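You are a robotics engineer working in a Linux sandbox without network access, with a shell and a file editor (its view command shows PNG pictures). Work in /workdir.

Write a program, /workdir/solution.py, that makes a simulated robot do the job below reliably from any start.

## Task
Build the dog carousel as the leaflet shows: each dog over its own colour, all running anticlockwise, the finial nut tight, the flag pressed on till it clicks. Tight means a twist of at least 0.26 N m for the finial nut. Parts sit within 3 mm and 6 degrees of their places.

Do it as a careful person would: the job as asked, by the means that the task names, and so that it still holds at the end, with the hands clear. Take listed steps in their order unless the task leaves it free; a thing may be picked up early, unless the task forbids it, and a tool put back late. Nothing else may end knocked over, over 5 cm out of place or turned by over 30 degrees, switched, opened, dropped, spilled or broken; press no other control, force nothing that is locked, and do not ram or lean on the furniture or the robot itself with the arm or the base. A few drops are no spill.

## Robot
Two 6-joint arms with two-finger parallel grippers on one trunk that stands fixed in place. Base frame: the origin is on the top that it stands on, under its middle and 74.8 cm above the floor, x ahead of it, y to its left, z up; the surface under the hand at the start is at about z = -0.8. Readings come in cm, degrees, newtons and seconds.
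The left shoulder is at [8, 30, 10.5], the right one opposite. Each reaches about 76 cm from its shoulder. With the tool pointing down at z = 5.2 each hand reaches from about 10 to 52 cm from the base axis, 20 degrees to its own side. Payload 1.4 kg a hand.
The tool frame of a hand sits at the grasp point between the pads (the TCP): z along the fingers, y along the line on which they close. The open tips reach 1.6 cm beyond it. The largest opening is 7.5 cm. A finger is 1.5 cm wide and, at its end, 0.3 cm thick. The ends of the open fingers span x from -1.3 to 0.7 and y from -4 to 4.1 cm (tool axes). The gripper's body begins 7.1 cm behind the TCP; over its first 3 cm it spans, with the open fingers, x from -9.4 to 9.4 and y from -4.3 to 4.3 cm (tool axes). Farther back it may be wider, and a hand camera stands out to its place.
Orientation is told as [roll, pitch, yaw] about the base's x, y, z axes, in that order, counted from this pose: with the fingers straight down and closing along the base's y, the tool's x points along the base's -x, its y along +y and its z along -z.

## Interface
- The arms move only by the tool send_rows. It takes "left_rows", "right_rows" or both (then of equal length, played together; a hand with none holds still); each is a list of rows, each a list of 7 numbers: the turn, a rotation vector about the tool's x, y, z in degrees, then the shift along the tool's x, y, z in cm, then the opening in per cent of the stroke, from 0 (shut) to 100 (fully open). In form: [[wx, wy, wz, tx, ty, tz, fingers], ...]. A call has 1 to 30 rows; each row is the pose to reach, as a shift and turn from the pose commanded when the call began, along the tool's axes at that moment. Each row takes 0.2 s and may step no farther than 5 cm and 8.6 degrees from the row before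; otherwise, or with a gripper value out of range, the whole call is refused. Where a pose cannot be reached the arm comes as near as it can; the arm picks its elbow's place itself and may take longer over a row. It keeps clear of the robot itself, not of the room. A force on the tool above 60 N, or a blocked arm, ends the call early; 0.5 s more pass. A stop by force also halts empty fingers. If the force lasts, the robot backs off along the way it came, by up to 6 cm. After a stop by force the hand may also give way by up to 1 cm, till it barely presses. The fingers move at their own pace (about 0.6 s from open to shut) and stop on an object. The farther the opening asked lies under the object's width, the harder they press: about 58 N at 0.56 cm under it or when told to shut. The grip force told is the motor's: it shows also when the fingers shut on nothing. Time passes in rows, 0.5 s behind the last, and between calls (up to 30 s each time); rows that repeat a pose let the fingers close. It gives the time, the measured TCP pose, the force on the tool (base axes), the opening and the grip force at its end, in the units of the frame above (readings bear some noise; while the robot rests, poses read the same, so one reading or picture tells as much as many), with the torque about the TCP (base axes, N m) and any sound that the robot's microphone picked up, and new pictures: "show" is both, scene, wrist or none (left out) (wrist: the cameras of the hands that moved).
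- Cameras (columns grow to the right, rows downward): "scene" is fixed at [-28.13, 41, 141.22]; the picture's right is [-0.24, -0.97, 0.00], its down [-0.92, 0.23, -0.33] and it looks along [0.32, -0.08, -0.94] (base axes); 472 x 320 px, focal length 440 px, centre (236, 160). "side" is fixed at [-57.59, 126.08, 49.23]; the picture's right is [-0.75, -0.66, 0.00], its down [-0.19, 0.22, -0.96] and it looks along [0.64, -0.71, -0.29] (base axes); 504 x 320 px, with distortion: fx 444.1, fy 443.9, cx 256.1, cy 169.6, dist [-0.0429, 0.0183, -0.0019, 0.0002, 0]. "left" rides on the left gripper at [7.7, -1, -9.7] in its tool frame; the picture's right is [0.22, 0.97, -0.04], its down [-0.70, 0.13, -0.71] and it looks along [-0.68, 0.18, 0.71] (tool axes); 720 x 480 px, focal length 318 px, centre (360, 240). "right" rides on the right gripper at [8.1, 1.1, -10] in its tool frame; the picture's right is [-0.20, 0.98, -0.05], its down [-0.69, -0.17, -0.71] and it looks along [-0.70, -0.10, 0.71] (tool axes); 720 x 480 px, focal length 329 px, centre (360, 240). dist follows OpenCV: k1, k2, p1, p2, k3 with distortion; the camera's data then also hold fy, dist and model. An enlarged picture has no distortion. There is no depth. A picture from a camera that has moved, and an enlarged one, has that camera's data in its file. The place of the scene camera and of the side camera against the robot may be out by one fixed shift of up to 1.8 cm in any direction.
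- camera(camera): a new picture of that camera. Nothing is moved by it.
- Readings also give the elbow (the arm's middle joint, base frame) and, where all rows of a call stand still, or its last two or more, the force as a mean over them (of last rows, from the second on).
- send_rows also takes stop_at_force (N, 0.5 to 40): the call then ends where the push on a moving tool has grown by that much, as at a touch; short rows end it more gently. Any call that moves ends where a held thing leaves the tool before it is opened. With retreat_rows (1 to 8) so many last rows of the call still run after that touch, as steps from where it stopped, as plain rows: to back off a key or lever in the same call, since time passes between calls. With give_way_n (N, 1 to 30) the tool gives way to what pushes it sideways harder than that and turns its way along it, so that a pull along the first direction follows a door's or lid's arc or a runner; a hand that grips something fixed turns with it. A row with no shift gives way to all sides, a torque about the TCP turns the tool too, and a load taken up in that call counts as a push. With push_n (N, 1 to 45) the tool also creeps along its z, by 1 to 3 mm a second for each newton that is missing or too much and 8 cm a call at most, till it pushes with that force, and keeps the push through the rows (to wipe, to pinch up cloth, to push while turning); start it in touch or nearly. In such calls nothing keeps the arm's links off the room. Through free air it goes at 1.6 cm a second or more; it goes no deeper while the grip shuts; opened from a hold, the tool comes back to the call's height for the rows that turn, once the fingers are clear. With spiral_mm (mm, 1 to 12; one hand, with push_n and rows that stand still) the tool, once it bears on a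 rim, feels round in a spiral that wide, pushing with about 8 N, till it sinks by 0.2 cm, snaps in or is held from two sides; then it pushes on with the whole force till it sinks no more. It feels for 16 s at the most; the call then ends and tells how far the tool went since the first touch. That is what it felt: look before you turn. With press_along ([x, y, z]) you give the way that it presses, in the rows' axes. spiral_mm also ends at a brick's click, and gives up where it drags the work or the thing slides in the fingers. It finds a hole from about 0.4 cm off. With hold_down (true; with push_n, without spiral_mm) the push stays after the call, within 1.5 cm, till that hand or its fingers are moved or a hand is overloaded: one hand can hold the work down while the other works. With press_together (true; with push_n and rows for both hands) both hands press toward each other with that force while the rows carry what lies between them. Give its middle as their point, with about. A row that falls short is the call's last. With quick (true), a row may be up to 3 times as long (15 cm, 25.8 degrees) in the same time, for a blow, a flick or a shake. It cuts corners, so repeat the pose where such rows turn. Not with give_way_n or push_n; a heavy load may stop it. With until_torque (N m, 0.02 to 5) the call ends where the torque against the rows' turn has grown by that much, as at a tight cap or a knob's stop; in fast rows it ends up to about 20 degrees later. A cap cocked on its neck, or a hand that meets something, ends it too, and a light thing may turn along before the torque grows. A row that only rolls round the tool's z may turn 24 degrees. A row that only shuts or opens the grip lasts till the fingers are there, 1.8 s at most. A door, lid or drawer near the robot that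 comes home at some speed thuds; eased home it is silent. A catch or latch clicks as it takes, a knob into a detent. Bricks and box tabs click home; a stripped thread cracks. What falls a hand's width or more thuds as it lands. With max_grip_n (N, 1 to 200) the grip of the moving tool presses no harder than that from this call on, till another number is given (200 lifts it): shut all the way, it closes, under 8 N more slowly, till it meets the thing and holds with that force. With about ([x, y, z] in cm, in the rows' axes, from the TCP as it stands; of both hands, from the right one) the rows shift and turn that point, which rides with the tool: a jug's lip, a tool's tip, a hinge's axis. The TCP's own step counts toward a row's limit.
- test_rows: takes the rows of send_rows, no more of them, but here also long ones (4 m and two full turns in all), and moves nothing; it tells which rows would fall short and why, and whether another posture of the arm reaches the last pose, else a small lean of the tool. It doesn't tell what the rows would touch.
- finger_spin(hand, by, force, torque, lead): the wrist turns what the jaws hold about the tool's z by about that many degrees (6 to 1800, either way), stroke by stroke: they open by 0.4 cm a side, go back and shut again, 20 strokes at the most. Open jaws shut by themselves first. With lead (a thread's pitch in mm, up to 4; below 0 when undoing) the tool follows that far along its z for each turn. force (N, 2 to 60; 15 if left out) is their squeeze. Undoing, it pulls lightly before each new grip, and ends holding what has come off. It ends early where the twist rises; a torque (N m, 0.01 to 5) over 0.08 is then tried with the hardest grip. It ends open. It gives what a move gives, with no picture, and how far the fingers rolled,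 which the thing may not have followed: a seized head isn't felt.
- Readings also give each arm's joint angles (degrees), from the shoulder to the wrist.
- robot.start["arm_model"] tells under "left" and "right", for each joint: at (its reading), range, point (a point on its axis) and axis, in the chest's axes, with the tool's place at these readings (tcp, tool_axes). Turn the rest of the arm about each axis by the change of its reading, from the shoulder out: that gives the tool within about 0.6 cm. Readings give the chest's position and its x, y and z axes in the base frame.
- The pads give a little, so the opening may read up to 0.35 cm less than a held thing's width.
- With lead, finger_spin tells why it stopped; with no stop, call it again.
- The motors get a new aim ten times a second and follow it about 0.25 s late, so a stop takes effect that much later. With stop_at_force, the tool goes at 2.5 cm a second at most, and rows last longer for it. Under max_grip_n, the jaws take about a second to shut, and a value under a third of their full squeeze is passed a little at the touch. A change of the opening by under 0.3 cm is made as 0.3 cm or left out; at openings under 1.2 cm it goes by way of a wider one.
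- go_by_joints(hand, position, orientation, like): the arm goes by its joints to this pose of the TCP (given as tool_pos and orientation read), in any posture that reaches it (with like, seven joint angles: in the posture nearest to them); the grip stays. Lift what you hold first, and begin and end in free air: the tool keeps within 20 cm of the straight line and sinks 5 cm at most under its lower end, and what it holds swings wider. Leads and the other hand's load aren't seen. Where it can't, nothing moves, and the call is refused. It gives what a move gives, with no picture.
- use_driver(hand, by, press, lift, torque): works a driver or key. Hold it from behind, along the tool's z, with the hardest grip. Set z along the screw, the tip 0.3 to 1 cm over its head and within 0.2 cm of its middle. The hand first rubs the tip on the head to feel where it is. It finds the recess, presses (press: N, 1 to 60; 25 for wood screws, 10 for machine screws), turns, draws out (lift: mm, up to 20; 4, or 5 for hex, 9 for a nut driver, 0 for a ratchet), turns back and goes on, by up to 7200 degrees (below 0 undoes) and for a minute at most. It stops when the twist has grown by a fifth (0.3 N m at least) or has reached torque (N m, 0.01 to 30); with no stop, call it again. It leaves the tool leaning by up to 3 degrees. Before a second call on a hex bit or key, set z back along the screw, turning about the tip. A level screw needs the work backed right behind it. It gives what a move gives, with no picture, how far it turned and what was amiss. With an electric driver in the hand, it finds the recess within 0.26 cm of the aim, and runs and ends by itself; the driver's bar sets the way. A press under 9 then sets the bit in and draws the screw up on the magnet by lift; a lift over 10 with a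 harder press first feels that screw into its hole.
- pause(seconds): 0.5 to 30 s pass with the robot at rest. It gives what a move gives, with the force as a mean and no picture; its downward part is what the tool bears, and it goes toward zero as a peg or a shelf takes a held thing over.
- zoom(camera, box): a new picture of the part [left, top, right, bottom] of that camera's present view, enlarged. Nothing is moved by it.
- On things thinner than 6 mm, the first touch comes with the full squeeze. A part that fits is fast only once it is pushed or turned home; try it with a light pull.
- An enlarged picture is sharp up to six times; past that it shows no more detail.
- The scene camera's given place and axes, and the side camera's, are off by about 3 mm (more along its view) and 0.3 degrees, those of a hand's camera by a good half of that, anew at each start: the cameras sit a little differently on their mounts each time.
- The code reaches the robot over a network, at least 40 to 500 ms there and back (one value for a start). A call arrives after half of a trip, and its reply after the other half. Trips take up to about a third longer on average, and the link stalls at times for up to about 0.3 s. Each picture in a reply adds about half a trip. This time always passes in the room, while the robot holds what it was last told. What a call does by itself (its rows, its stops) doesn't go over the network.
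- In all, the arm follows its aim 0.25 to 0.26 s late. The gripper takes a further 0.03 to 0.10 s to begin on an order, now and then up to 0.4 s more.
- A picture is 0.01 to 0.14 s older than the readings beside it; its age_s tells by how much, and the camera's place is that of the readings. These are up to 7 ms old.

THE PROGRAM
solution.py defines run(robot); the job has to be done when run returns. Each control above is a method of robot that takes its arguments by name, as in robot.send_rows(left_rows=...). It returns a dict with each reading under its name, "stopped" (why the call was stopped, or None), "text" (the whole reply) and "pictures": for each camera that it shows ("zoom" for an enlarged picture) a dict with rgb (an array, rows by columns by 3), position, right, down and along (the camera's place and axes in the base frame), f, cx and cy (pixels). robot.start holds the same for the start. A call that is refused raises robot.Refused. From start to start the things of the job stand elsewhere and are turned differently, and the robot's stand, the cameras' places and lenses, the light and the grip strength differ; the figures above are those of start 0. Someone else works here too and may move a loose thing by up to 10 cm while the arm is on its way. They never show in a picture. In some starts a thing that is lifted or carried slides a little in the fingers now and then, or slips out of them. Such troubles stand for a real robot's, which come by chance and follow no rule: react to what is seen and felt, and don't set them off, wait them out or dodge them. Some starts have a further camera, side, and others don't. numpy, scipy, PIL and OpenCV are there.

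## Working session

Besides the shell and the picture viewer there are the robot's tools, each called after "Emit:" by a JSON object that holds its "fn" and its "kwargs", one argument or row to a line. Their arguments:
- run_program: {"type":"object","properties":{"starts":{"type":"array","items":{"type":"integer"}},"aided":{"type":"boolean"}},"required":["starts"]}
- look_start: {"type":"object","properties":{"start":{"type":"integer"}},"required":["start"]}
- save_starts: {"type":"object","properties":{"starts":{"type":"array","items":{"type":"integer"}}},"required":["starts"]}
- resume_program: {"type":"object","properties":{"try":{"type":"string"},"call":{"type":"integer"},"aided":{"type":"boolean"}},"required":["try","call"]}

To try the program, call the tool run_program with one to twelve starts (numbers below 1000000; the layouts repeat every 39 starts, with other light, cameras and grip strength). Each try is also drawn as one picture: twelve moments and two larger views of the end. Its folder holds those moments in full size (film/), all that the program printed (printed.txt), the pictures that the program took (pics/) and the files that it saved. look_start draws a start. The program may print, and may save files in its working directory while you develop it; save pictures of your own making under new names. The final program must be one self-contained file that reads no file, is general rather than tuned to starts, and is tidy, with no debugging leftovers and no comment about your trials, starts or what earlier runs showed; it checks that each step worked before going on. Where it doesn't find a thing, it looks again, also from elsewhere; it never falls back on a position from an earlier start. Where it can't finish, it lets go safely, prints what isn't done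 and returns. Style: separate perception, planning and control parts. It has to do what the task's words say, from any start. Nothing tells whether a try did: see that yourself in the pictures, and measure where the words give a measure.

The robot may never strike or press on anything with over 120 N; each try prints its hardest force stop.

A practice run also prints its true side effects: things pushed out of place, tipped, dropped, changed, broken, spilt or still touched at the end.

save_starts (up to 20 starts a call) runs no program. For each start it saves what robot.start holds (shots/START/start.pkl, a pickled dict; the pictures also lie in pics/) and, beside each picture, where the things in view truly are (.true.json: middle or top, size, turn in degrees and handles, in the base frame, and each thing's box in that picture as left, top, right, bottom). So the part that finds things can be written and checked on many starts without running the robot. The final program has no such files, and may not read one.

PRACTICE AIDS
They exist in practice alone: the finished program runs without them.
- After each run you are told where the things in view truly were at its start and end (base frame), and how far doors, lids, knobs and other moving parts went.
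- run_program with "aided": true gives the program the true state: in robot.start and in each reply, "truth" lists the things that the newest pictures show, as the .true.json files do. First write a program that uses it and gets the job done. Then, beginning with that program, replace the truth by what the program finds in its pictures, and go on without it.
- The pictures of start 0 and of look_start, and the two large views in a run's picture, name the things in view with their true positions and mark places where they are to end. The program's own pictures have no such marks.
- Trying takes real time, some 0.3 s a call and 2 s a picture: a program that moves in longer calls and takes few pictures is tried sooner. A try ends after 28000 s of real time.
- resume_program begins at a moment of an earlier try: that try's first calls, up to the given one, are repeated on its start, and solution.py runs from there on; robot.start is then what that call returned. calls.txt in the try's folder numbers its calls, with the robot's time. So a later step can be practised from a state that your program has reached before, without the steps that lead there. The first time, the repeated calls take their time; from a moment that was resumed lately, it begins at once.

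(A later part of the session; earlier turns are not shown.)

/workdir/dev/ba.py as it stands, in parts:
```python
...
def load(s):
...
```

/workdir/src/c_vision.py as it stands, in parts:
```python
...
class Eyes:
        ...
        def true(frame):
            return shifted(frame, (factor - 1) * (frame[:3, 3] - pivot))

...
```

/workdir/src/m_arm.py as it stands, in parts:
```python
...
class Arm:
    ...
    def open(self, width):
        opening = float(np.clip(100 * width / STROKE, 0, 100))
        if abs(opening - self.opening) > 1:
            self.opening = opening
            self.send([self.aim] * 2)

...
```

```bash
cd /workdir && cat src/p_build.py
```

```text
# ======================================================================================
# Control: the job
# ======================================================================================

NOMINAL_TABLE = 0.4
PATIENCE = 12  # attempts for one part
GRIP_FORCE = {"ceiling": 40, "roof": 40, "nut": 45, "flag": 60, "column": 30}
ENTRY = {  # how deep a part creeps at first, and from what depth on its pin or hole holds it
    "foot": (1.8, 1.3), "column": (1.8, 1.3), "pole": (1.4, 0.9), "ceiling": (2.8, 2.3), "roof": (2.8, 2.3),
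    "nut": (1.1, 0.35), "flag": (1.0, 0.45), **dict.fromkeys(DOGS, (1.2, 0.8)),
}
HARDEST_GRIP = 200
RUNNING_FORCE, TIGHTENING_FORCES, HARDEST_PUSH = 9, (16, 22, 10), 54  # newtons down the mast
SLANT = 0.25
SNUG_TORQUE, ENOUGH_TORQUE, TIGHT_TORQUE = 0.15, 0.3, 0.38
SKEW_LIMITS = (3.1, 3.4, 3.7, 4.0, 4.4, 4.8)  # round by round, from what angle on a dog is turned straight
SWINGS, NUT_TURNS = (120, 100, 80, 50), 10
MISHAPS = (Trouble, ValueError, IndexError, cv2.error)  # the latter ones: a picture with too little in it to reckon with


class Builder:
    def __init__(self, robot):
        self.arms = [Arm(robot, name) for name in ("left", "right")]
        self.world = World(NOMINAL_TABLE)
        self.eyes = Eyes(robot, self.world, self.arms)
        self.planner = Planner(self.world, self.arms)
        self.mover = Mover(self.world, self.planner, self.arms)
        self.scout = Scout(self.world, self.eyes, self.mover)
        self.move, self.twist = None, 0.0

    def build(self):
        self.scout.survey()
        for end in ("ceiling", "flag", None):
            self.assemble(end)
            self.trim()

    def assemble(self, end):
        """Mounts part after part. A step that does not work out is planned afresh from what is seen then."""
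        attempts = collections.Counter()
        while (due := self.planner.next_part()) and due.kind != end:
            early = (part for part in self.planner.endangered() if attempts[part] < 3)
            part = next(itertools.chain(filter(Part.holder, self.world.parts), early), due)
            attempts[part] += 1
            if attempts[part] > PATIENCE:
                raise Trouble(f"the {part.name} could not be mounted")
            with self.trying(part):
                self.advance(part, part is due)

    def trim(self):
        """Turns those dogs straight that have gone askew on their poles, and gauges all of them again."""
        dogs = [self.world.built(colour)[0] for colour in DOGS]
        for limit in SKEW_LIMITS:
            with self.trying(self.world.deck):
                for dog in dogs:
                    dog.sure = True
                self.scout.audit(dogs)
                last_move = self.move
                for dog in 2 * dogs:
                    if self.askew(dog, limit) and (move := self.planner.straightening(dog)):
                        with self.trying(dog):
                            self.straighten(dog, self.choose(dog, move))
                if self.world.built("nut") and any(self.askew(dog, max(limit, 4.0)) for dog in dogs):
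                    self.swivel(*self.world.built("nut"))
                elif self.move is last_move and all(dog.known() and dog.sure for dog in dogs):
                    return

    def askew(self, part, limit):
        return part.kind in DOGS and part.done and part.known() and abs(self.world.skew(part)) > limit

    @contextlib.contextmanager
    def trying(self, part):
        try:
            yield
        except MISHAPS as trouble:
            print(f"Trying again: {trouble}")
            self.recover(part)

    def advance(self, part, due):
        """Takes the next step with a part."""
        world = self.world
        if not self.scout.confirm() or world.unsettled or not (part.known() and world.deck.known()):
            world.unsettled = False
            self.scout.seek(part)
        elif part.parent is world.deck:
            {"nut": self.tighten, "flag": self.click}.get(part.kind, self.accept)(part)
            part.done = True
        else:
            held = [replace(self.move, hold=part.frame, cost=0.0)] if part.holder() else None
            move = self.choose(part, self.planner.move(part, due, held))
            if move.push is not None:
                self.shove(part, move)
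                return
            if not held:
                self.take(part, move)
            (self.seat if move.final else self.lay)(part, move)

    def choose(self, part, move):
        if move is None:
            part.sure = False
            raise Trouble(f"the hands have no way to handle the {part.name}")
        self.move = move
        return move

    def recover(self, part):
        """Frees the hands after a step has failed, and takes note of the move and of what has slipped out."""
        if self.move and not self.world.unsettled:
            tool = self.move.target @ inverse(self.move.hold) if part.holder() else self.move.tool
            part.failures.append((self.move.arm, tool))
        for arm in self.arms:
            with contextlib.suppress(*MISHAPS):
                if part.parent is arm and not arm.holds(self.move.width):
                    self.dropped(part)
                if arm.opening == 0 and not self.world.on(arm) and self.move.push is None:
                    arm.open(self.move.width + LOOSEN_BY)
                self.mover.withdraw(arm)

    def dropped(self, part):
        """A part that slips out over its place may have fallen into it; elsewhere it has to be sought."""
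        if self.world.deck.known() and norm((part.where() - self.world.seat(part))[:2, 3]) < 1.0:
            self.world.mount(part)
            part.sure = False
        else:
            part.lose()
            self.world.unsettled = True

    def retire(self):
        """Sets down what is still in a hand, and takes both hands away."""
        for arm in self.arms:
            with contextlib.suppress(*MISHAPS):
                for part in self.world.on(arm):
                    self.lay(part, self.choose(part, self.planner.relay(part, [replace(self.move, hold=part.frame)])))
        for arm in 2 * self.arms:
            with contextlib.suppress(*MISHAPS):
                self.mover.park(arm)

    def undone(self):
        """What is left of the job."""
        return ([f"mounting the {part.name}" for part in self.world.parts if not part.done]
                + [f"turning the {part.name} straight" for part in self.world.parts if self.askew(part, 6.0)]
                + ["getting the finial nut tight"] * bool(self.twist < ENOUGH_TORQUE))

    def pictures(self, arm, watcher, *parts):
        pictures = [self.eyes.hand(arm)]
        if watcher:
            pictures.append(self.eyes.hand(watcher, self.world.outline(*parts)))
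            self.eyes.register(pictures[1], ARM_ERROR)
        return pictures

    def approach(self, part, move):
        """Brings the ready hand high over a part."""
        arm = move.arm
        self.mover.make_room(arm, arm.kinematics.joints(move.tool))
        self.mover.ready(arm, (move.width + OPEN_BY) * (move.push is None))
        tools = [shifted(backed(move.tool, APPROACH), height * UP) for height in range(5)]
        room = np.minimum.accumulate(self.mover.space(arm).tool_clearance(tools, 1.0))
        self.mover.travel(arm, arm.kinematics.joints(tools[(room > room[0] - 0.1).sum() - 1]))

    def aim(self, part, move, watcher=None):
        """Corrects the move's tool pose by a look at the part."""
        seen = self.eyes.locate(part, self.pictures(move.arm, watcher, part.parent or part, part))
        if seen is None:
            raise Trouble(f"the {part.name} is not where it was")
        if is_round(part.kind, seen) or part in self.world.built("flag"):
            seen = seen @ spin(bearing((move.tool @ move.hold)[:3, 0]) - bearing(seen[:3, 0]))
        distance, angle = gap(seen, move.tool @ move.hold)
        if distance > 1.5 or angle > 15:
            raise Trouble(f"the {part.name} has moved")
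        move.tool = seen @ inverse(move.hold)

    def descend(self, part, move, watcher=None):
        self.aim(part, move, watcher)
        move.arm.settle(backed(move.tool, APPROACH), 0.5, pace=1.5, tries=2)
        move.arm.settle(backed(move.tool, 1.6), 0.15, tries=3)
        self.aim(part, move, watcher)
        move.arm.settle(backed(move.tool, 0.35), 0.1, tries=2)

    def grasp(self, part, move, force=None):
        move.arm.settle(move.tool, 0.07, tries=4)
        move.arm.shut(force or GRIP_FORCE.get(part.kind, 22))
        if not move.arm.holds(move.width):
            part.sure = False
            raise Trouble(f"the fingers missed the {part.name}")

    def take(self, part, move):
        """Picks a part up. A pole is first set upright, lest it jam in the rack."""
        arm = move.arm
        self.approach(part, move)
        if not self.scout.undisturbed():
            self.world.unsettled = True
            raise Trouble("something has been moved")
        self.descend(part, move)
        self.grasp(part, move)
        racked, frame = part.parent is self.world.rack, move.tool @ move.hold
        part.frame, part.parent, part.sure = move.hold, arm, True
        for hand in self.arms:
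            hand.clicked = False
        if racked and angle_between(frame[:3, 2], UP) > 1.5:
            arm.settle(turned_about(move.tool, place(frame, 0.75 * UP), swing_onto(frame[:3, 2], UP)), 0.1, tries=3)
        arm.settle(shifted(arm.where(), LIFT * UP), tries=1)
        self.mover.withdraw(arm)

    def shove(self, part, move):
        """Pushes a part along the table, to be sought and taken anew."""
        self.approach(part, move)
        self.descend(part, move)
        move.arm.settle(move.tool, 0.1)
        for far in np.linspace(0, STAND_OFF + SHOVE, 5)[1:]:
            move.arm.settle(shifted(move.tool, far * unit(move.push)), pace=0.4, tries=1)
        part.put(shifted(part.where(), move.push))
        part.lose()
        self.mover.withdraw(move.arm)

    def lay(self, part, move):
        """Sets a part down on the table, to be taken anew."""
        arm, tool = move.arm, move.target @ inverse(part.frame)
        self.mover.travel(arm, arm.kinematics.joints(shifted(tool, LIFT * UP)))
        arm.settle(shifted(tool, 0.8 * UP), 0.15)
        arm.lower(tool, 0.2)
        arm.open(move.width + LOOSEN_BY)
        frame = part.where()
        part.sure = frame[2, 2] > 0.9
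        part.put(levelled(frame, self.world.table) if part.sure else move.target)
        arm.line(shifted(arm.where(), (LIFT + 1) * UP))

    def sight(self, part, move, watcher, doubt):
        """The tool pose with which the held part just meets its pin or hole, and the way up from there."""
        world, carrier = self.world, self.world.carrier(part.kind)
        pictures = self.pictures(move.arm, watcher, part, carrier)
        to_arm = self.eyes.measure(part, pictures, doubt)
        if to_arm is None:
            self.eyes.find_in_hand(part, pictures)
            to_arm = self.eyes.measure(part, pictures, 4.0)
        if to_arm is None:
            world.unsettled, carrier.sure = not self.scout.undisturbed(), False
            raise Trouble(f"the {part.name} is not seen over its place")
        distance, angle = gap(part.frame, move.hold)
        if distance > 1.0 or angle > 7:
            raise Trouble(f"the {part.name} has shifted in the fingers")
        seat = world.seat(part)
        if part.kind not in DOGS:
            seat = pose(seat[:3, 3], levelled(inverse(to_arm) @ part.where(), 0)[:3, :3])
        if carrier is not world.deck:
            seat = carrier.where() @ spin(bearing(seat[:3, 0]) - bearing(carrier.where()[:3, 0]))
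            seat = seat @ pose((LEVELS[part.kind][0] - LEVELS[carrier.kind][0]) * world.scale * UP)
        entry = to_arm @ seat @ pose(world.stroke(part.kind) * UP)
        return entry @ inverse(part.frame), entry[:3, 2]

    def seat(self, part, move):
        """Threads the held part onto its pin or into its hole, watched by both hand cameras."""
        world, arm, stroke = self.world, move.arm, self.world.stroke(part.kind)
        tool, (creep, held_from) = move.target @ inverse(part.frame), ENTRY[part.kind]
        tools = [shifted(tool, height * UP) for height in (stroke + HOVER, move.drop)]
        tools += clockwise(tool, move.target[:3, 3], [FIRST_TURN] * (part.kind == "nut"))
        postures, mouth, eyes = arm.kinematics.solve(tools)[0], UP * DOG_BELLY * (part.kind in DOGS), []
        self.mover.travel(arm, postures[0])
        for attempt in range(6):
            if attempt % 3 == 0:
                marks = world.outline(part, world.carrier(part.kind))
                watcher = self.mover.watcher(arm, place(move.target, mouth + (stroke + 0.3) * UP), marks, postures, eyes)
                eyes += [watcher.eye()] if watcher else []
                entry, up = self.sight(part, move, watcher, 1.5)
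                arm.settle(shifted(entry, 0.6 * up), 0.1, place(part.frame, mouth))
            entry, up = self.sight(part, move, watcher, 1.0)
            entry = shifted(entry, 0.1 * (attempt % 3 > 0) * heading(135 * attempt))
            arm.settle(shifted(entry, 0.35 * up), 0.08, place(part.frame, mouth))
            depth = creep - arm.lower(shifted(entry, -creep * up))
            if 0.45 < depth < held_from:
                depth = creep - arm.lower(shifted(entry, -creep * up), give=0.8)
            if depth > held_from:
                break
            arm.settle(shifted(entry, 0.6 * up), tries=1)
        else:
            raise Trouble(f"the {part.name} does not go into its place")
        if part.kind == "nut":
            self.screw(part, arm, FIRST_TURN)
        elif part.kind != "flag":
            arm.lower(shifted(entry, (move.drop - stroke - 0.3 * (move.drop == 0)) * up), 0.5)
        arm.open(move.width + LOOSEN_BY)
        world.mount(part, max(stroke - depth, 0.25) * (part.kind in ("nut", "flag")))
        arm.line(backed(arm.where(), APPROACH) if part.kind == "flag" else shifted(entry, max(HOVER, 4.5 - stroke) * up), 1.5)
        self.verify(part, arm, watcher)

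    def verify(self, part, arm, watcher):
        """Makes sure that a part is on its pin or in its hole."""
        if self.eyes.locate(part, self.pictures(arm, watcher, part, self.world.deck), 0.2) is None:
            raise Trouble(f"the {part.name} is not seen in its place")

    def accept(self, part):
        """A part that has stuck on its way down has to be taken off and put on anew."""
        if self.world.height(part) > 0.27:
            part.put(part.where())
            raise Trouble(f"the {part.name} has not slid home")

    def engage(self, part, move, swing=0.0):
        """Brings the fingers to a mounted part. Gives the arm that watches."""
        middle = place(part.where(), middle_of(part.kind))
        postures = move.arm.kinematics.solve(clockwise(move.tool, middle, [0, swing / 2, swing]))[0]
        marks = self.world.outline(part, *([self.world.deck] if part.kind in DOGS else self.world.built("roof")))
        self.approach(part, move)
        watcher = self.mover.watcher(move.arm, middle, marks, [move.arm.joints, *postures])
        if watcher is None:
            self.mover.make_room(move.arm, postures)
        self.descend(part, move, watcher)
        return watcher

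    def straighten(self, dog, move):
        """Turns a dog on its pole with the fingertips, by small steps and a look after each."""
        arm, sense, reach = move.arm, np.sign(self.world.skew(dog)), STAND_OFF - 0.2
        watcher = self.engage(dog, move)
        arm.settle(move.tool, 0.1)
        while (left := sense * self.world.skew(dog)) > 1.3 and reach < STAND_OFF + norm(move.push) + 0.5:
            reach += np.clip(0.015 * left, 0.07, 0.25)
            arm.settle(shifted(move.tool, reach * unit(move.push)), 0.08, tries=2)
            self.verify(dog, arm, watcher)
        arm.line(move.tool)
        arm.line(backed(move.tool, APPROACH))

    def swivel(self, nut):
        """Turns the whole carousel by its tight nut, so that other dogs come within reach."""
        move, swing = self.planner.turning(nut, SWINGS, 1)
        self.engage(nut, self.choose(nut, move), swing)
        self.grasp(nut, move)
        arm, deck = move.arm, self.world.deck
        arm.follow(arm.kinematics.solve(clockwise(move.tool, nut.where()[:3, 3], np.linspace(0, swing, 15)))[0], 1.5)
        deck.put(deck.where() @ spin(twist(arm.where(), move.tool)[2]))
        arm.open(move.width + OPEN_BY)
        self.mover.withdraw(arm)

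    def screw(self, nut, arm, swing):
        """Runs the held nut down, pressing so that the deck stays put. Tells whether it has met resistance."""
        angles = [0, 1, 2.5, 6, *np.linspace(12, swing - 7, int(swing / 8) - 1), swing - 2, swing]
        tools = clockwise(arm.where(), nut.where()[:3, 3], angles)
        arm.press(tools[:3], RUNNING_FORCE * np.array([0.5, 1, 1]))
        if arm.twist() < SNUG_TORQUE and arm.press(tools[3:], RUNNING_FORCE, until_torque=SNUG_TORQUE):
            return True
        snug = arm.twist() > SNUG_TORQUE
        arm.ease(RUNNING_FORCE)
        return snug

    def wrench(self, nut, arm, swing, force):
        """Turns the held nut on by small steps until it is tight or something slips. Gives the twist that it bore."""
        start, axis, angle, twists = arm.where(), nut.where()[:3, 3], 0.0, [0.0] * 3
        arm.press([start] * 4, np.linspace(0, force, 5)[1:])
        while angle < swing and np.mean(twists[-3:]) < TIGHT_TORQUE and min(twists[-12:]) < SNUG_TORQUE:
            angle += np.clip(7 * (TIGHT_TORQUE - twists[-1]), 0.5, 2.5)
            if arm.press(clockwise(start, axis, [angle]), force):
                raise Trouble(f"the {arm.name} arm was stopped")
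            twists.append(arm.twist())
        arm.ease(force)
        return max(np.mean(twists[-count:]) - 0.04 / count for count in (3, 6, 10))

    def tighten(self, nut):
        """Runs the nut down stroke by stroke, then tightens it."""
        move, swing = self.planner.turning(nut, SWINGS, TIGHTENING_FORCES[0])
        watcher = self.engage(nut, self.choose(nut, move), swing)
        arm, forces, snug = move.arm, list(2 * TIGHTENING_FORCES), False
        for _ in range(int(NUT_TURNS * 360 / swing) + len(forces)):
            self.grasp(nut, move, snug and HARDEST_GRIP)
            if snug:
                self.twist = self.wrench(nut, arm, swing, forces[0])
                snug = self.twist > SNUG_TORQUE
                del forces[:int(snug)]
            else:
                snug = self.screw(nut, arm, swing)
            arm.open(move.width + OPEN_BY)
            if self.twist > ENOUGH_TORQUE or not forces:
                break
            turned = -twist(arm.where(), move.tool)[2]
            self.mover.go(arm, arm.kinematics.solve(clockwise(move.tool, nut.where()[:3, 3], np.linspace(turned, 0, 15)))[0])
            self.aim(nut, move, watcher)
        else:
            raise Trouble("the finial nut does not get tight")
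        self.mover.withdraw(arm)
        self.verify(nut, arm, watcher)
        if self.world.height(nut) > 0.35:
            self.twist = 0.0
            raise Trouble("the finial nut is stiff before it is down")

    def push(self, arm):
        """Presses down ever harder till something clicks or slips; a little along the fingers, to spare the wrist."""
        start = arm.where()
        way = start[:3, 2] * [SLANT, SLANT, 0] - UP
        for force in range(3, HARDEST_PUSH + 1, 3):
            if arm.press([start] * 2, [force - 1.5, force], way):
                return
            if arm.clicked or gap(start, arm.where())[0] > 1.2 + 0.03 * force:
                break
        arm.ease(force, way)

    def click(self, flag):
        """Takes the flag that sits loose on its peg by the foot of its staff, and presses it home."""
        if any(arm.clicked for arm in self.arms):
            return
        moves = (self.planner.turning(flag, [0], share * HARDEST_PUSH)[0] for share in (0.65, 0.45, 0.25))
        move = self.choose(flag, next(filter(None, moves), None))
        arm = move.arm
        watcher = self.engage(flag, move)
        tips, foot = place(move.tool, FINGER_TIPS), place(move.tool @ move.hold, (CAP_HEIGHT * self.world.scale + 0.5) * UP)
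        arm.settle(shifted(move.tool, foot - np.average(tips, 0, np.exp(5 * (foot[2] - tips[:, 2])))), 0.07, tries=4)
        arm.shut(HARDEST_GRIP)
        self.push(arm)
        arm.open(move.width + OPEN_BY)
        self.mover.withdraw(arm)
        if not arm.clicked:
            self.verify(flag, arm, watcher)
            raise Trouble("the flag has not clicked")


def run(robot):
    builder = Builder(robot)
    try:
        builder.build()
    except (*MISHAPS, robot.Refused) as trouble:
        print(f"Giving up: {trouble}")
    builder.retire()
    undone = builder.undone()
    print("Not done: " + ", ".join(undone) if undone else "The carousel is built.")
```

```bash
cd /workdir && cat src/e_world.py && sed -n 1,200p src/d_space.py && ls shots
```

```text
# ======================================================================================
# Planning: what is known about the work
# ======================================================================================

POLE_FOOT = DECK_TOP - 1.5
CEILING_LEVEL = DECK_TOP + FOOT_HEIGHT + COLUMN_HEIGHT - CEILING_SEAT
NUT_LEVEL = CEILING_LEVEL + CEILING_TOP + HUB_TOP
LEVELS = {  # height over the deck's underside when seated, and when just meeting its pin or hole
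    "foot": (DECK_TOP, MAST_TOP), "column": (DECK_TOP + FOOT_HEIGHT, MAST_TOP), "pole": (POLE_FOOT, DECK_TOP),
    "ceiling": (CEILING_LEVEL, MAST_TOP), "roof": (CEILING_LEVEL + CEILING_TOP, MAST_TOP),
    "nut": (NUT_LEVEL, MAST_TOP), "flag": (NUT_LEVEL + NUT_SHOULDER, NUT_LEVEL + NUT_TOP),
    **dict.fromkeys(DOGS, (POLE_FOOT + BEAD_TOP - DOG_BELLY, POLE_FOOT + POLE_LENGTH - DOG_BELLY)),
}
ORDER = ("foot", "column", *["pole"] * 6, "blue", "green", "yellow", "orange", "red", "purple",
         "ceiling", "roof", "nut", "flag")


@dataclass(eq=False)
class Part:
    """A thing of the kit. frame is relative to parent (deck, rack, arm or nothing), and None while unknown."""
    kind: str
    frame: np.ndarray = None
    parent: object = None
    socket: int = None  # of a pole: where on the deck it goes
    sure: bool = False  # a hand camera has seen it where it is
    done: bool = False
    last: np.ndarray = None  # where it was before it went missing
    mistaken: list = field(default_factory=list)  # places of things that were wrongly taken for it
    failures: list = field(default_factory=list)  # arms and tool poses with which it did not work out

    @property
    def name(self):
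        return self.kind + " dog" * (self.kind in DOGS)

    def known(self):
        return self.frame is not None and (not isinstance(self.parent, Part) or self.parent.known())

    def holder(self):
        return self.parent.holder() if isinstance(self.parent, Part) else self.parent

    def where(self):
        return self.frame if self.parent is None else self.parent.where() @ self.frame

    def presumed(self):
        """Its pose, or the last one if it is missing, or None."""
        if isinstance(self.parent, Part) and not self.known():
            return None if self.parent.last is None else self.parent.last @ self.frame
        return self.where() if self.known() else self.last

    def put(self, frame, parent=None):
        self.frame, self.parent = frame if parent is None else inverse(parent.where()) @ frame, parent

    def lose(self):
        if self.sure or self.parent or self.kind in ("deck", "rack"):
            self.last = self.where()
        else:
            self.mistaken.append(self.where())
        self.frame, self.parent, self.sure, self.done = None, None, False, False


class World:
    def __init__(self, table):
        self.table, self.scale = table, 0.97
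        self.deck, self.rack = Part("deck"), Part("rack")
        self.parts = [Part(kind) for kind in ORDER]
        for hole, pole in zip(RACK_HOLES, self.all("pole")):
            pole.frame, pole.parent, pole.sure = pose(hole * self.scale), self.rack, True
        self.fixtures, self.clutter, self.area = [], [], None
        self.unsettled = False  # something has been moved since the last survey

    def all(self, *kinds):
        return [part for part in [self.deck, self.rack] + self.parts if part.kind in kinds or not kinds]

    def on(self, parent):
        return [part for part in self.all() if part.parent is parent]

    def things(self):
        """Everything with a known place that no hand holds."""
        return [part for part in self.all() if part.known() and part.holder() is None]

    def resize(self, scale):
        for pole in self.on(self.rack):
            pole.frame = scaled(pole.frame, scale / self.scale)
        self.scale = scale

    def built(self, kind=None):
        return [part for part in self.on(self.deck) if kind in (None, part.kind)]

    def blocks(self, without=None):
        """The obstacles. What has gone out of sight may well be where it was."""
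        parts = [part for part in self.all() if part is not without and part.holder() is None]
        return self.fixtures + [block for part in parts if (frame := part.presumed()) is not None
                                for block in blocks_of(part.kind, frame, self.scale)]

    def foreseen(self, part):
        """The world as it will be when a part is due, with the deck crept a little towards it."""
        world, count = copy.copy(self), self.parts.index(part)
        if not all(other.done for other in self.parts[:count] if other.kind != part.kind):
            towards = heading(bearing((part.where() - self.deck.where())[:3, 3]))
            world.deck = Part("deck", shifted(self.deck.where(), 0.5 * towards))
            world.parts = [Part(other.kind) for other in self.parts[:count]] + self.parts[count:]
            for index, other in enumerate(world.parts[:count]):
                other.socket = index % len(DOGS) if other.kind == "pole" else None
                other.put(world.seat(other), world.deck)
        return world

    def outline(self, *parts):
        """Some 25 points along the edges of each part."""
        return np.vstack([place(part.where(), points[::len(points) // 25 + 1] * self.scale)
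                          for part, points in ((part, outline_points(part.kind)) for part in parts)])

    def carrier(self, kind):
        """What a part goes onto: a dog's pole, the flag's nut, or else the deck."""
        pins = self.built("nut") if kind == "flag" else [pole for pole in self.built("pole") if DOGS[pole.socket] == kind]
        return pins[0] if pins else self.deck

    def seat(self, part):
        """Where a part belongs; dogs look anticlockwise."""
        raised = sum(self.height(nut) for nut in self.built("nut")) if part.kind == "flag" else 0.0
        frame = pose(UP * (LEVELS[part.kind][0] * self.scale + raised))
        socket = DOGS.index(part.kind) if part.kind in DOGS else part.socket
        if socket is not None:
            frame = spin(60 * socket) @ pose([RING * self.scale, 0, 0]) @ spin(90) @ frame
        return self.deck.where() @ frame

    def height(self, part):
        """How far a part is above its seat."""
        return part.where()[2, 3] - self.seat(part)[2, 3]

    def skew(self, part):
        """By how much a part is turned from its seat, anticlockwise."""
        return wrap(bearing(part.where()[:3, 0]) - bearing(self.seat(part)[:3, 0]))

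    def mount(self, part, height=0.0):
        """Takes a part to be on its pin or in its hole, turned as it is now."""
        part.put(shifted(self.seat(part), height * UP) @ spin(self.skew(part)), self.deck)

    def stroke(self, kind):
        """How far a part goes down from meeting its pin or hole to its seat."""
        return (LEVELS[kind][1] - LEVELS[kind][0]) * self.scale


# ======================================================================================
# Planning: free space
# ======================================================================================

STROKE = 7.5
FINGER_END = 1.6
ARM_GAP = 4.0
POINTING_DOWN = np.diag([-1.0, 1.0, -1.0])


class Block:
    """An obstacle: a box with half sizes, or a cylinder about its z axis."""

    def __init__(self, frame, half, cylinder=False):
        self.frame, self.half = frame, np.asarray(half, float)
        self.corner = self.half[0] if cylinder else 0.0
        self.extent = np.abs(frame[:3, :3]) @ self.half

    @classmethod
    def post(cls, frame, radius, bottom, top):
        return cls(frame @ pose([0, 0, (bottom + top) / 2]), [radius, radius, (top - bottom) / 2], True)

    def distance(self, points):
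        p = np.abs((points - self.frame[:3, 3]) @ self.frame[:3, :3]) - self.half
        x, y, z = p[..., 0] + self.corner, p[..., 1] + self.corner, p[..., 2]
        flat = np.hypot(np.maximum(x, 0), np.maximum(y, 0)) + np.minimum(np.maximum(x, y), 0) - self.corner
        return np.hypot(np.maximum(flat, 0), np.maximum(z, 0)) + np.minimum(np.maximum(flat, z), 0)

    def spheres(self):
        """Rows of x, y, z and radius along its outside."""
        radius = self.half.min()
        inner, step = self.half - radius, max(1.4 * radius, 0.8)
        x, y, z = (np.linspace(-h, h, int(math.ceil(2 * h / step)) + 1) for h in inner)
        flat = itertools.product(x, y)
        if self.corner:
            flat = [inner[0] * heading(a)[:2] for a in np.linspace(0, 360, int(4 * inner[0]) + 1, endpoint=False)]
        return np.insert(place(self.frame, [[*p, h] for p in flat for h in z]), 3, radius, axis=1)


@functools.cache
def solids(kind, scale):
    """Blocks that stand in for a part, in its own frame."""
    cone = [(np.interp(z + 0.15, [0, HUB_BOTTOM], [ROOF_RADIUS, HUB_RADIUS]), z, z + 0.5) for z in np.arange(0, 3, 0.5)]
    posts = {
        "deck": [(DECK_RADIUS, 0, DECK_TOP), (MAST_RADIUS, DECK_TOP, MAST_TOP)],
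        "foot": [(FOOT_RADIUS, 0, FOOT_HEIGHT)],
        "column": [(COLUMN_RADIUS, 0, COLUMN_HEIGHT)],
        "pole": [(POLE_RADIUS, 0, POLE_LENGTH), (BEAD_RADIUS, BEAD_BOTTOM, BEAD_TOP)],
        "ceiling": [(CEILING_RADIUS, 0, CEILING_TOP), (KNOB_RADIUS, CEILING_TOP, KNOB_TOP)],
        "roof": cone + [(HUB_RADIUS, 3, HUB_TOP)],
        "nut": [(NUT_RADIUS, 0, NUT_SIDE), (PEG_RADIUS, NUT_SIDE, NUT_TOP)],
        "flag": [(CAP_RADIUS, 0, CAP_HEIGHT), (STAFF_RADIUS, CAP_HEIGHT, FLAG_TOP)],
    }
    boxes = {
        "rack": [((0, 0, RACK_TOP / 2), (*RACK_HALF, RACK_TOP / 2))],
        "flag": [((1.2, 0, 3.45), (1.1, 0.1, 0.35))],
        **dict.fromkeys(DOGS, [((-0.05, 0, 1.02), (1.7, DOG_HALF, 1.02)), ((1.8, 0, 2.5), (0.8, DOG_HALF, 0.5)),
                               ((-2.0, 0, 2.25), (0.27, DOG_HALF, 0.42))]),
    }
    return ([Block.post(np.eye(4), *(scale * np.array(post))) for post in posts.get(kind, [])]
            + [Block(pose(scale * np.array(middle)), scale * np.array(half)) for middle, half in boxes.get(kind, [])])


def blocks_of(kind, frame, scale):
    return [Block(frame @ block.frame, block.half, block.corner > 0) for block in solids(kind, scale)]


def spheres_of(kind, frame, scale):
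    return np.vstack([block.spheres() for block in blocks_of(kind, frame, scale)])


class Clutter:
    """Unknown low things on the table, from a mask of what is not bare in a plan view."""

    def __init__(self, plan, mask, table):
        self.plan = plan
        self.apart = ndimage.distance_transform_edt(~mask) * plan.cell
        self.top = table + np.minimum(2.5 + 2 * plan.cell * ndimage.distance_transform_edt(mask), 8.0)
        self.extent = np.array([*(np.array(mask.shape) * plan.cell / 2), 4.0])
        self.frame = pose(np.append(plan.low, table) + self.extent)

    def distance(self, points):
        cells = np.clip(((points[..., :2] - self.plan.low) / self.plan.cell + 0.5).astype(int), 0,
                        np.array(self.plan.shape) - 1)
        x, y = cells[..., 0], cells[..., 1]
        return np.hypot(self.apart[x, y], np.maximum(points[..., 2] - self.top[x, y], 0))


def finger_section(z):
    """Back edge, front edge (tool x) and thickness of a finger at a place along the tool's z."""
    back = np.interp(z, [-5.8, -4.6, -4.2, -3.3, FINGER_END], [-9.1, -9.1, -7.2, -5.2, -0.75])
    front = np.interp(z, [-5.8, FINGER_END], [0.9, 0.5])
    thickness = np.interp(z, [-5.0, -4.0, -2.0, 0.0, FINGER_END], [2.9, 2.1, 1.1, 0.5, 0.28])
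    return back, front, thickness


def hand_spheres(camera):
    """Rows of x, y, z, radius and side (which finger it rides on) that fill the hand."""
    rows = []
    z = FINGER_END - 0.15
    while z > -5.0:
        back, front, thickness = finger_section(z)
        radius = thickness / 2
        step = max(0.5, 1.3 * radius)
        for x in np.linspace(back + radius, front - radius, int((front - back - thickness) / step) + 2):
            rows += [[x, side * radius, z, radius, side] for side in (-1, 1)]
        z -= step
    rows += [[x, side * 2.1, -5.3, 0.8, side] for x in np.linspace(-8.4, 0.2, 7) for side in (-1, 1)]
    rows += [[x, y, -6.7, 1.15, 0] for x in np.linspace(-8.4, -0.2, 6) for y in np.linspace(-3.2, 3.2, 5)]
    rows += [[-4.4, 0, z, 3.0, 0] for z in (-9.5, -12, -14.5, -17)] + [[-7.8, 0, -8.8, 1.8, 0]]
    eye = np.asarray(camera) + 0.8 * unit(camera)
    rows += [[*p, 0.55, 0] for p in np.linspace([-1.2, 0, -11.3], eye, 10)[:-1]] + [[*eye, 1.7, 0]]
    return np.array(rows, float)


class Body:
    """Spheres that cover one arm, grown a little with their distance from the tool point."""

    def __init__(self, kinematics, camera):
        self.kinematics = kinematics
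        self.hand = hand_spheres(camera)
        growth = 0.03 * np.maximum(np.linalg.norm(self.hand[:, :3], axis=1) - 2.0, 0.0)
        self.hand[:, 3] += growth
        self.hand[:, 1] += growth * self.hand[:, 4]

    def spheres(self, joints, width, load=None):
        """Centres (poses x spheres x 3) and radii; load holds rows of x, y, z, radius in the tool."""
        tools, points = self.kinematics.chain(joints)
        local = self.hand[:, :4].copy()
        local[:, 1] += self.hand[:, 4] * width / 2
        if load is not None:
            local = np.vstack([local, load])
        centres = [local[:, :3] @ tools[:, :3, :3].transpose(0, 2, 1) + tools[:, None, :3, 3]]
        shoulder, elbow, wrist, middle = points.transpose(1, 0, 2)
        motor = np.cross(unit(middle - wrist), unit(np.cross(UP, shoulder - self.kinematics.base)))
        links = [(middle + 5.5 * motor, 4.2), (wrist, 4.8), ((wrist + middle) / 2, 4.5), (elbow, 6.0)]
        links += [(elbow + s * (wrist - elbow), 4.0) for s in (0.2, 0.35, 0.5, 0.65, 0.8)]
        links += [(shoulder + s * (elbow - shoulder), 4.2) for s in (0.55, 0.7, 0.85)]
        centres.append(np.stack([c for c, _ in links], 1))
        return np.concatenate(centres, 1), np.concatenate([local[:, 3], [r for _, r in links]])

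    def root(self, joints):
        """Rows of x, y, z and radius that cover the stand and the upper arm."""
        shoulder, elbow = self.kinematics.chain(joints)[1][0, :2]
        return np.insert([shoulder - 5 * UP, *np.linspace(shoulder, elbow, 7)], 3, [5.5, 5.5] + [4.2] * 6, axis=1)

    def balls(self, joints, width, margin=0.0):
        """The spheres of one posture as rows of x, y, z and radius."""
        (centres,), radii = self.spheres(joints, width)
        return np.column_stack([centres, radii + margin])

    def blocks(self, joints):
        """The arm as an obstacle to the other one."""
        balls = np.vstack([self.balls(joints, 0.0)[-13:], self.root(joints)[2:4]]) + [0, 0, 0, ARM_GAP]
        hand = Block(self.kinematics.forward(joints) @ pose([-4.3, 0, -8]), np.array([5.2, 5.5, 9.6]) + ARM_GAP)
        return [Block.post(pose(centre), radius, -radius, radius) for *centre, radius in balls] + [hand]


class Space:
    """Clearances and paths of one arm, with a given opening and load, among obstacles. girth is its own radius."""

    def __init__(self, body, blocks, floor, width, load=None, girth=-np.inf):
        self.body, self.blocks, self.floor, self.width, self.load = body, blocks, floor, width, load
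        self.kinematics, self.girth = body.kinematics, girth

    def gaps(self, joints, cap):
        """For each posture, the distances from the floor, from the arm itself and from each obstacle."""
        joints = np.atleast_2d(joints)
        centres, radii = self.body.spheres(joints, self.width, self.load)
        low, high = (centres - radii[:, None]).min(1), (centres + radii[:, None]).max(1)
        out = np.full((len(joints), len(self.blocks) + 2), cap)
        out[:, 0], out[:, 1] = low[:, 2] - self.floor, self._from_itself(joints, centres[:, :-12], radii[:-12])
        for column, block in enumerate(self.blocks, 2):
            middle = block.frame[:3, 3]
            near = np.flatnonzero((np.maximum(low - middle, middle - high) - block.extent).max(1) < cap)
            if len(near):
                out[near, column] = (block.distance(centres[near]) - radii).min(1)
        return np.minimum(out, cap)

    def clearance(self, joints, cap=4.0):
        return self.gaps(joints, cap).min(1)

    def _from_itself(self, joints, centres, radii):
        """How well the hand keeps off the upper arm, and the wrist off the axis about which the arm swings."""
        points = self.kinematics.chain(joints)[1] - self.kinematics.base
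        offset, along = centres - self.kinematics.base - points[:, :1], unit(points[:, 1:2] - points[:, :1])
        reach = np.clip((offset * along).sum(-1, keepdims=True), 0.0, self.kinematics.UPPER)
        ahead = (points[:, 3, :2] * unit(points[:, 0, :2])).sum(1)
        return np.minimum((np.linalg.norm(offset - reach * along, axis=-1) - radii).min(1), ahead) - self.girth

    def tool_clearance(self, tools, cap=4.0):
        """Clearance of tool poses; poses out of reach get a large negative value."""
        joints, margin = self.kinematics.solve(tools)
        out = np.full(len(joints), -9.0)
        if (margin > 0).any():
            out[margin > 0] = self.clearance(joints[margin > 0], cap)
        return out

0
1
10
101
109
11
119
12
13
14
15
16
17
18
19
2
20
21
22
24
25
26
27
28
29
3
30
31
32
33
34
35
36
37
38
39
4
41
44
5
50
55
6
62
7
70
8
80
83
89
9
```

```bash
cd /workdir && cat dev/lib.py | head -40; dev/lg runs/042_start38 'layout|plan|TROUBLE' 200 | head -40; cat runs/042_start38/printed.txt | tail -5
```

```text
import glob,sys,os,json
for _f in sorted(glob.glob('/workdir/src/*.py')): exec(compile(open(_f).read(),_f,'exec'))
exec(open('/workdir/exp/base.py').read().replace('def run(','def xrun('))
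np.set_printoptions(precision=2,suppress=True,linewidth=200)
def kind_of(n):
    for k in('deck','foot','column','ceiling','roof','pole','nut','flag')+DOGS:
        if k in n.split(): return k
def truth_figs(tr,kinds=None):
    s=(tr[0]['size'][0]+tr[0]['size'][2])/(15+19.3)
    return [Figure(kind_of(t['name']),pose([*t['centre'][:2],t['foot_top_z'][0]])@spin(t['yaw']),s,fitted=kinds is None or kind_of(t['name']) in kinds) for t in tr]
def reading(r,h='left'):
    return pose(r[h+'_tool_pos'],Rotation.from_euler('xyz',r[h+'_orientation'],degrees=True).as_matrix()@DOWN)
def draw(p,figs,k=1,text=''):
    im=np.clip(p.rgb[...,::-1]*150/p.level,0,255).astype(np.uint8);im=cv2.resize(im,None,fx=k,fy=k,interpolation=cv2.INTER_CUBIC)
    e=Edges(p,figs)
    if len(e.owner):
        u=p.project(e.points())[0];m,st=e.search(u,4)
        for a,b,c in zip(u,m,st):
            cv2.circle(im,tuple(np.round(((a+.5)*k-.5)*16).astype(int)),16,(0,255,0) if abs(b)<1.5 and c>.2 else (0,0,255) if c>.2 else (255,0,255),-1,cv2.LINE_AA,4)
    cv2.putText(im,text,(4,16),0,.55,(0,255,255),1)
    return im
def sheet(ims,n,out='/workdir/v/a.png',W=1900,H=1400):
    h=max(i.shape[0] for i in ims);w=max(i.shape[1] for i in ims)
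    o=[cv2.copyMakeBorder(i,0,h-i.shape[0],0,w-i.shape[1],cv2.BORDER_CONSTANT) for i in ims]
    while len(o)%n:o.append(o[0]*0)
    m=np.vstack([np.hstack(o[j:j+n]) for j in range(0,len(o),n)]);s=min(1,W/m.shape[1],H/m.shape[0])
    cv2.imwrite(out,cv2.resize(m,None,fx=s,fy=s,interpolation=cv2.INTER_AREA))
def rect(ps,F,s,xr,zr,S,y=0,g=.5):
    xx,zz=np.meshgrid(np.arange(xr[0],xr[1],1/S),np.arange(zr[1],zr[0],-1/S))
    im=np.zeros(xx.shape+(3,),np.uint8)
    for p in ps:
        u=p.project(place(F,np.stack([xx,0*xx+y,zz],-1)*s))[0];m=p.shows(u,0)
        im[m]=np.clip(255*(p.sample(u)[...,::-1]/255)**.75,0,255)[m]
    for x in np.arange(np.ceil(xr[0]/g)*g,xr[1],g):
        for z in np.arange(np.ceil(zr[0]/g)*g,zr[1],g):
            cv2.circle(im,(int(round((x-xr[0])*S)),int(round((zr[1]-z)*S))),2 if x%1==0 and z%1==0 else 1,(255,255,0),-1)
            if x==0 and z%1==0: cv2.putText(im,f'{z:g}',(0,int((zr[1]-z)*S)+4),0,.45,(0,0,0),1)
        if x%1==0: cv2.putText(im,f'{x:g}',(int((x-xr[0])*S)-6,12),0,.45,(0,0,0),1)
    return im
def truth_of(s): return json.load(open(f'/workdir/shots/{s}/pics/000_scene.true.json'))['things']
41 layout True scale .929 missing ['flag'] deck [37.42 13.92 .4]y-158
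92 plan red [44.35 20.55 .4]y-36 left w1.1 lean16 q[14. 21. 104. 40. 85. -21.] drop0.0 c1.3 RELAY [45.5 23.27 .4]y-8
121 plan foot [25.39 36.69 .4]y0 left w4.6 lean26 q[13. . 140. 52. 113. -59.] drop4.1 c1.9 
187 plan column [29.77 46.07 .4]y0 left w3.2 lean28 q[-34. -16. 135. 33. 95. 10.] drop4.2 c0.8 
239 plan pole [18.16 37.66 .91]y95t1.2 left w0.6 lean10 q[-38. -34. 131. 73. 95. 27.] drop0.0 c1.0 
297 plan pole [14.56 37.66 .85]y94t1.2 left w0.6 lean4 q[-56. -35. 136. 75. 92. 24.] drop0.0 c0.6 
339 plan pole [18.35 34.4 .89]y95t1.3 left w0.6 lean4 q[-27. -31. 134. 73. 92. 23.] drop0.0 c0.6 
394 plan pole [18.64 30.76 .88]y96 left w0.6 lean4 q[-10. -33. 135. 73. 92. 26.] drop0.0 c0.6 
443 plan pole [15.16 30.55 .87]y96t1.1 None
443 !! TROUBLE the hands have no way to handle the pole
447 plan pole [15.37 30.85 .99]y95t1.7 None
447 !! TROUBLE the hands have no way to handle the pole
450 plan pole [14.68 30.51 .89]y94t1.0 None
450 !! TROUBLE the hands have no way to handle the pole
453 plan pole [14.92 30.66 .96]y96t2.2 None
453 !! TROUBLE the hands have no way to handle the pole
456 plan pole [14.61 30.72 1.01]y94t1.8 None
456 !! TROUBLE the hands have no way to handle the pole
459 plan pole [14.57 30.49 .93]y94t1.2 None
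459 !! TROUBLE the hands have no way to handle the pole
462 plan pole [14.9 30.63 .99]y95t2.3 None
462 !! TROUBLE the hands have no way to handle the pole
465 plan pole [14.57 30.75 1.03]y93t1.9 None
465 !! TROUBLE the hands have no way to handle the pole
468 plan pole [14.51 30.45 .95]y93t1.3 None
468 !! TROUBLE the hands have no way to handle the pole
471 plan pole [14.91 30.63 1.01]y95t2.5 None
471 !! TROUBLE the hands have no way to handle the pole
474 plan pole [14.71 30.82 1.06]y93t2.0 None
474 !! TROUBLE the hands have no way to handle the pole
477 plan pole [14.53 30.51 .96]y93t1.3 None
477 !! TROUBLE the hands have no way to handle the pole
477 !! TROUBLE the pole could not be mounted
Trying again: the hands have no way to handle the pole
Trying again: the hands have no way to handle the pole
Giving up: the pole could not be mounted
Not done: mounting the pole, mounting the pole, mounting the blue dog, mounting the green dog, mounting the yellow dog, mounting the orange dog, mounting the red dog, mounting the purple dog, mounting the ceiling, mounting the roof, mounting the nut, mounting the flag, getting the finial nut tight
calls 481 wall 970 cpu 139 MB 384
```

```bash
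cd /workdir && sed -n '/^class Kinematics/,$p' src/a_geom.py; ls shots/38 shots/38/pics; python3 -c "
import json
for t in json.load(open('shots/38/pics/000_scene.true.json'))['things']: print(t['name'],t['centre'],t.get('yaw'),t.get('size'))"
```

```text
class Kinematics:
    """Closed-form model of one arm. Joints: swing, shoulder, elbow, wrist pitch, wrist tilt, roll."""

    SHOULDER_OUT, SHOULDER_UP = 2.0, 10.5
    UPPER, FORE, FORE_BEND = 26.4, 25.224, 13.76
    WRIST, HAND, CRANK = 7.4, 16.63, 4.4
    STIFFNESS = np.array([80.0, 80.0, 80.0, 10.0, 10.0, 10.0])  # N m per radian

    def __init__(self, model):
        self.base = np.array([model["point"][0][0], model["point"][0][1], 0.0])
        self.offsets = np.zeros(6)
        self.sense = np.sign(model["axis"][0][2])
        self.limits = np.delete(np.array(model["range"], float), 2, axis=0)

    def chain(self, joints):
        """Tool poses, and the shoulder, elbow and two wrist points, for rows of joint angles."""
        q = np.radians(np.atleast_2d(joints) + self.offsets)
        swing = self.sense * q[:, 0]
        zero = np.zeros(len(q))
        out = np.stack([np.cos(swing), np.sin(swing), zero], 1)
        side = np.stack([-np.sin(swing), np.cos(swing), zero], 1)

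        def pitched(angle):
            return np.sin(angle)[:, None] * out + np.cos(angle)[:, None] * UP

        shoulder = self.base + self.SHOULDER_OUT * out + self.SHOULDER_UP * UP
        elbow = shoulder + self.UPPER * pitched(q[:, 1])
        wrist = elbow + self.FORE * pitched(q[:, 1] + q[:, 2] - math.radians(self.FORE_BEND))
        pitch = q[:, 1] + q[:, 2] + q[:, 3]
        ahead, back = pitched(pitch), pitched(pitch + math.pi / 2)
        centre = wrist + self.WRIST * ahead
        tilt = (-self.sense * (q[:, 4] - math.pi / 2))[:, None]
        z = np.cos(tilt) * ahead + np.sin(tilt) * side
        across = np.cos(tilt) * side - np.sin(tilt) * ahead
        roll = (self.sense * q[:, 5])[:, None]
        x = np.cos(roll) * back + np.sin(roll) * across
        y = np.cos(roll) * across - np.sin(roll) * back
        tool = np.zeros((len(q), 4, 4))
        tool[:, :3, 0], tool[:, :3, 1], tool[:, :3, 2] = x, y, z
        tool[:, :3, 3] = centre + self.HAND * z + self.CRANK * x
        tool[:, 3, 3] = 1.0
        return tool, np.stack([shoulder, elbow, wrist, centre], 1)

    def forward(self, joints):
        return self.chain(joints)[0][0]

    def solve(self, tools):
        """Joint angles for tool poses, and how far (degrees) they stay inside the joint limits."""
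        tools = np.asarray(tools).reshape(-1, 4, 4)
        x, z = tools[:, :3, 0], tools[:, :3, 2]
        centre = tools[:, :3, 3] - self.HAND * z - self.CRANK * x - self.base
        swing = np.arctan2(centre[:, 1], centre[:, 0])
        zero = np.zeros(len(tools))
        out = np.stack([np.cos(swing), np.sin(swing), zero], 1)
        side = np.stack([-np.sin(swing), np.cos(swing), zero], 1)
        tilt = np.arcsin(np.clip((z * side).sum(1), -1, 1))
        pitch = math.pi - np.arctan2((z * out).sum(1), -z[:, 2])
        back = np.cos(pitch)[:, None] * out - np.sin(pitch)[:, None] * UP
        roll = np.arctan2((x * np.cross(z, back)).sum(1), (x * back).sum(1))
        far = np.hypot(centre[:, 0], centre[:, 1]) - self.SHOULDER_OUT - self.WRIST * np.sin(pitch)
        high = centre[:, 2] - self.SHOULDER_UP - self.WRIST * np.cos(pitch)
        cosine = (far ** 2 + high ** 2 - self.UPPER ** 2 - self.FORE ** 2) / (2 * self.UPPER * self.FORE)
        bend = np.arccos(np.clip(cosine, -1, 1))
        shoulder = np.arctan2(far, high) - np.arctan2(self.FORE * np.sin(bend),
                                                      self.UPPER + self.FORE * np.cos(bend))
        elbow = bend + math.radians(self.FORE_BEND)
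        joints = np.degrees(np.stack([self.sense * swing, shoulder, elbow, pitch - shoulder - elbow,
                                      math.pi / 2 - self.sense * tilt, self.sense * roll], 1)) - self.offsets
        return joints, np.where(cosine > 0.995, -1.0, self.margin(joints))

    def margin(self, joints):
        return np.minimum(joints - self.limits[:, 0], self.limits[:, 1] - joints).min(-1)

    def joints(self, tool):
        return self.solve(tool)[0][0]

    def lead(self, joints, point, force):
        """By how much the joints' aims must lead them for a point on the tool to press with a force."""
        here, *there = (self.chain(joints + step)[0][:, :3] @ [*point, 1] for step in np.eye(7, 6, -1) / 100)
        return np.degrees(np.degrees(((there - here) * force).sum(-1)).T / self.STIFFNESS)
shots/38:
pics
start.pkl

shots/38/pics:
000_left.json
000_left.png
000_left.true.json
000_right.json
000_right.png
000_right.true.json
000_scene.json
000_scene.png
000_scene.true.json
000_side.json
000_side.png
000_side.true.json
carousel deck [35.7, 13.9, 8.6] -68.0 [13.9, 13.9, 17.9]
column foot [23.7, 36.7, 0.1] 49.0 [4.6, 4.6, 0.9]
carousel column [28.0, 46.1, 4.1] 106.0 [3.1, 3.1, 8.9]
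carousel ceiling [41.1, -5.4, 1.2] -66.0 [14.0, 14.0, 3.0]
striped carousel roof [37.2, 33.0, 2.0] -7.0 [13.0, 13.0, 4.6]
carousel pole [12.9, 37.3, 5.6] -26.0 [1.1, 1.1, 10.9]
red card dog [42.7, 20.5, 1.1] -36.0 [4.5, 1.1, 2.8]
carousel pole [13.3, 33.8, 5.6] 2.0 [1.1, 1.1, 10.9]
orange card dog [24.3, 1.9, 1.1] 147.0 [4.5, 1.1, 2.8]
carousel pole [13.5, 30.3, 5.6] -87.0 [1.1, 1.1, 10.9]
yellow card dog [24.7, -14.1, 1.1] 95.0 [4.5, 1.1, 2.8]
carousel pole [16.5, 37.6, 5.6] -50.0 [1.1, 1.1, 10.9]
green card dog [25.0, -6.2, 1.1] 135.0 [4.5, 1.1, 2.8]
carousel pole [16.8, 34.1, 5.6] 70.0 [1.1, 1.1, 10.9]
blue card dog [16.0, 21.9, 1.1] 72.0 [4.5, 1.1, 2.8]
carousel pole [17.1, 30.6, 5.6] -107.0 [1.1, 1.1, 10.9]
```

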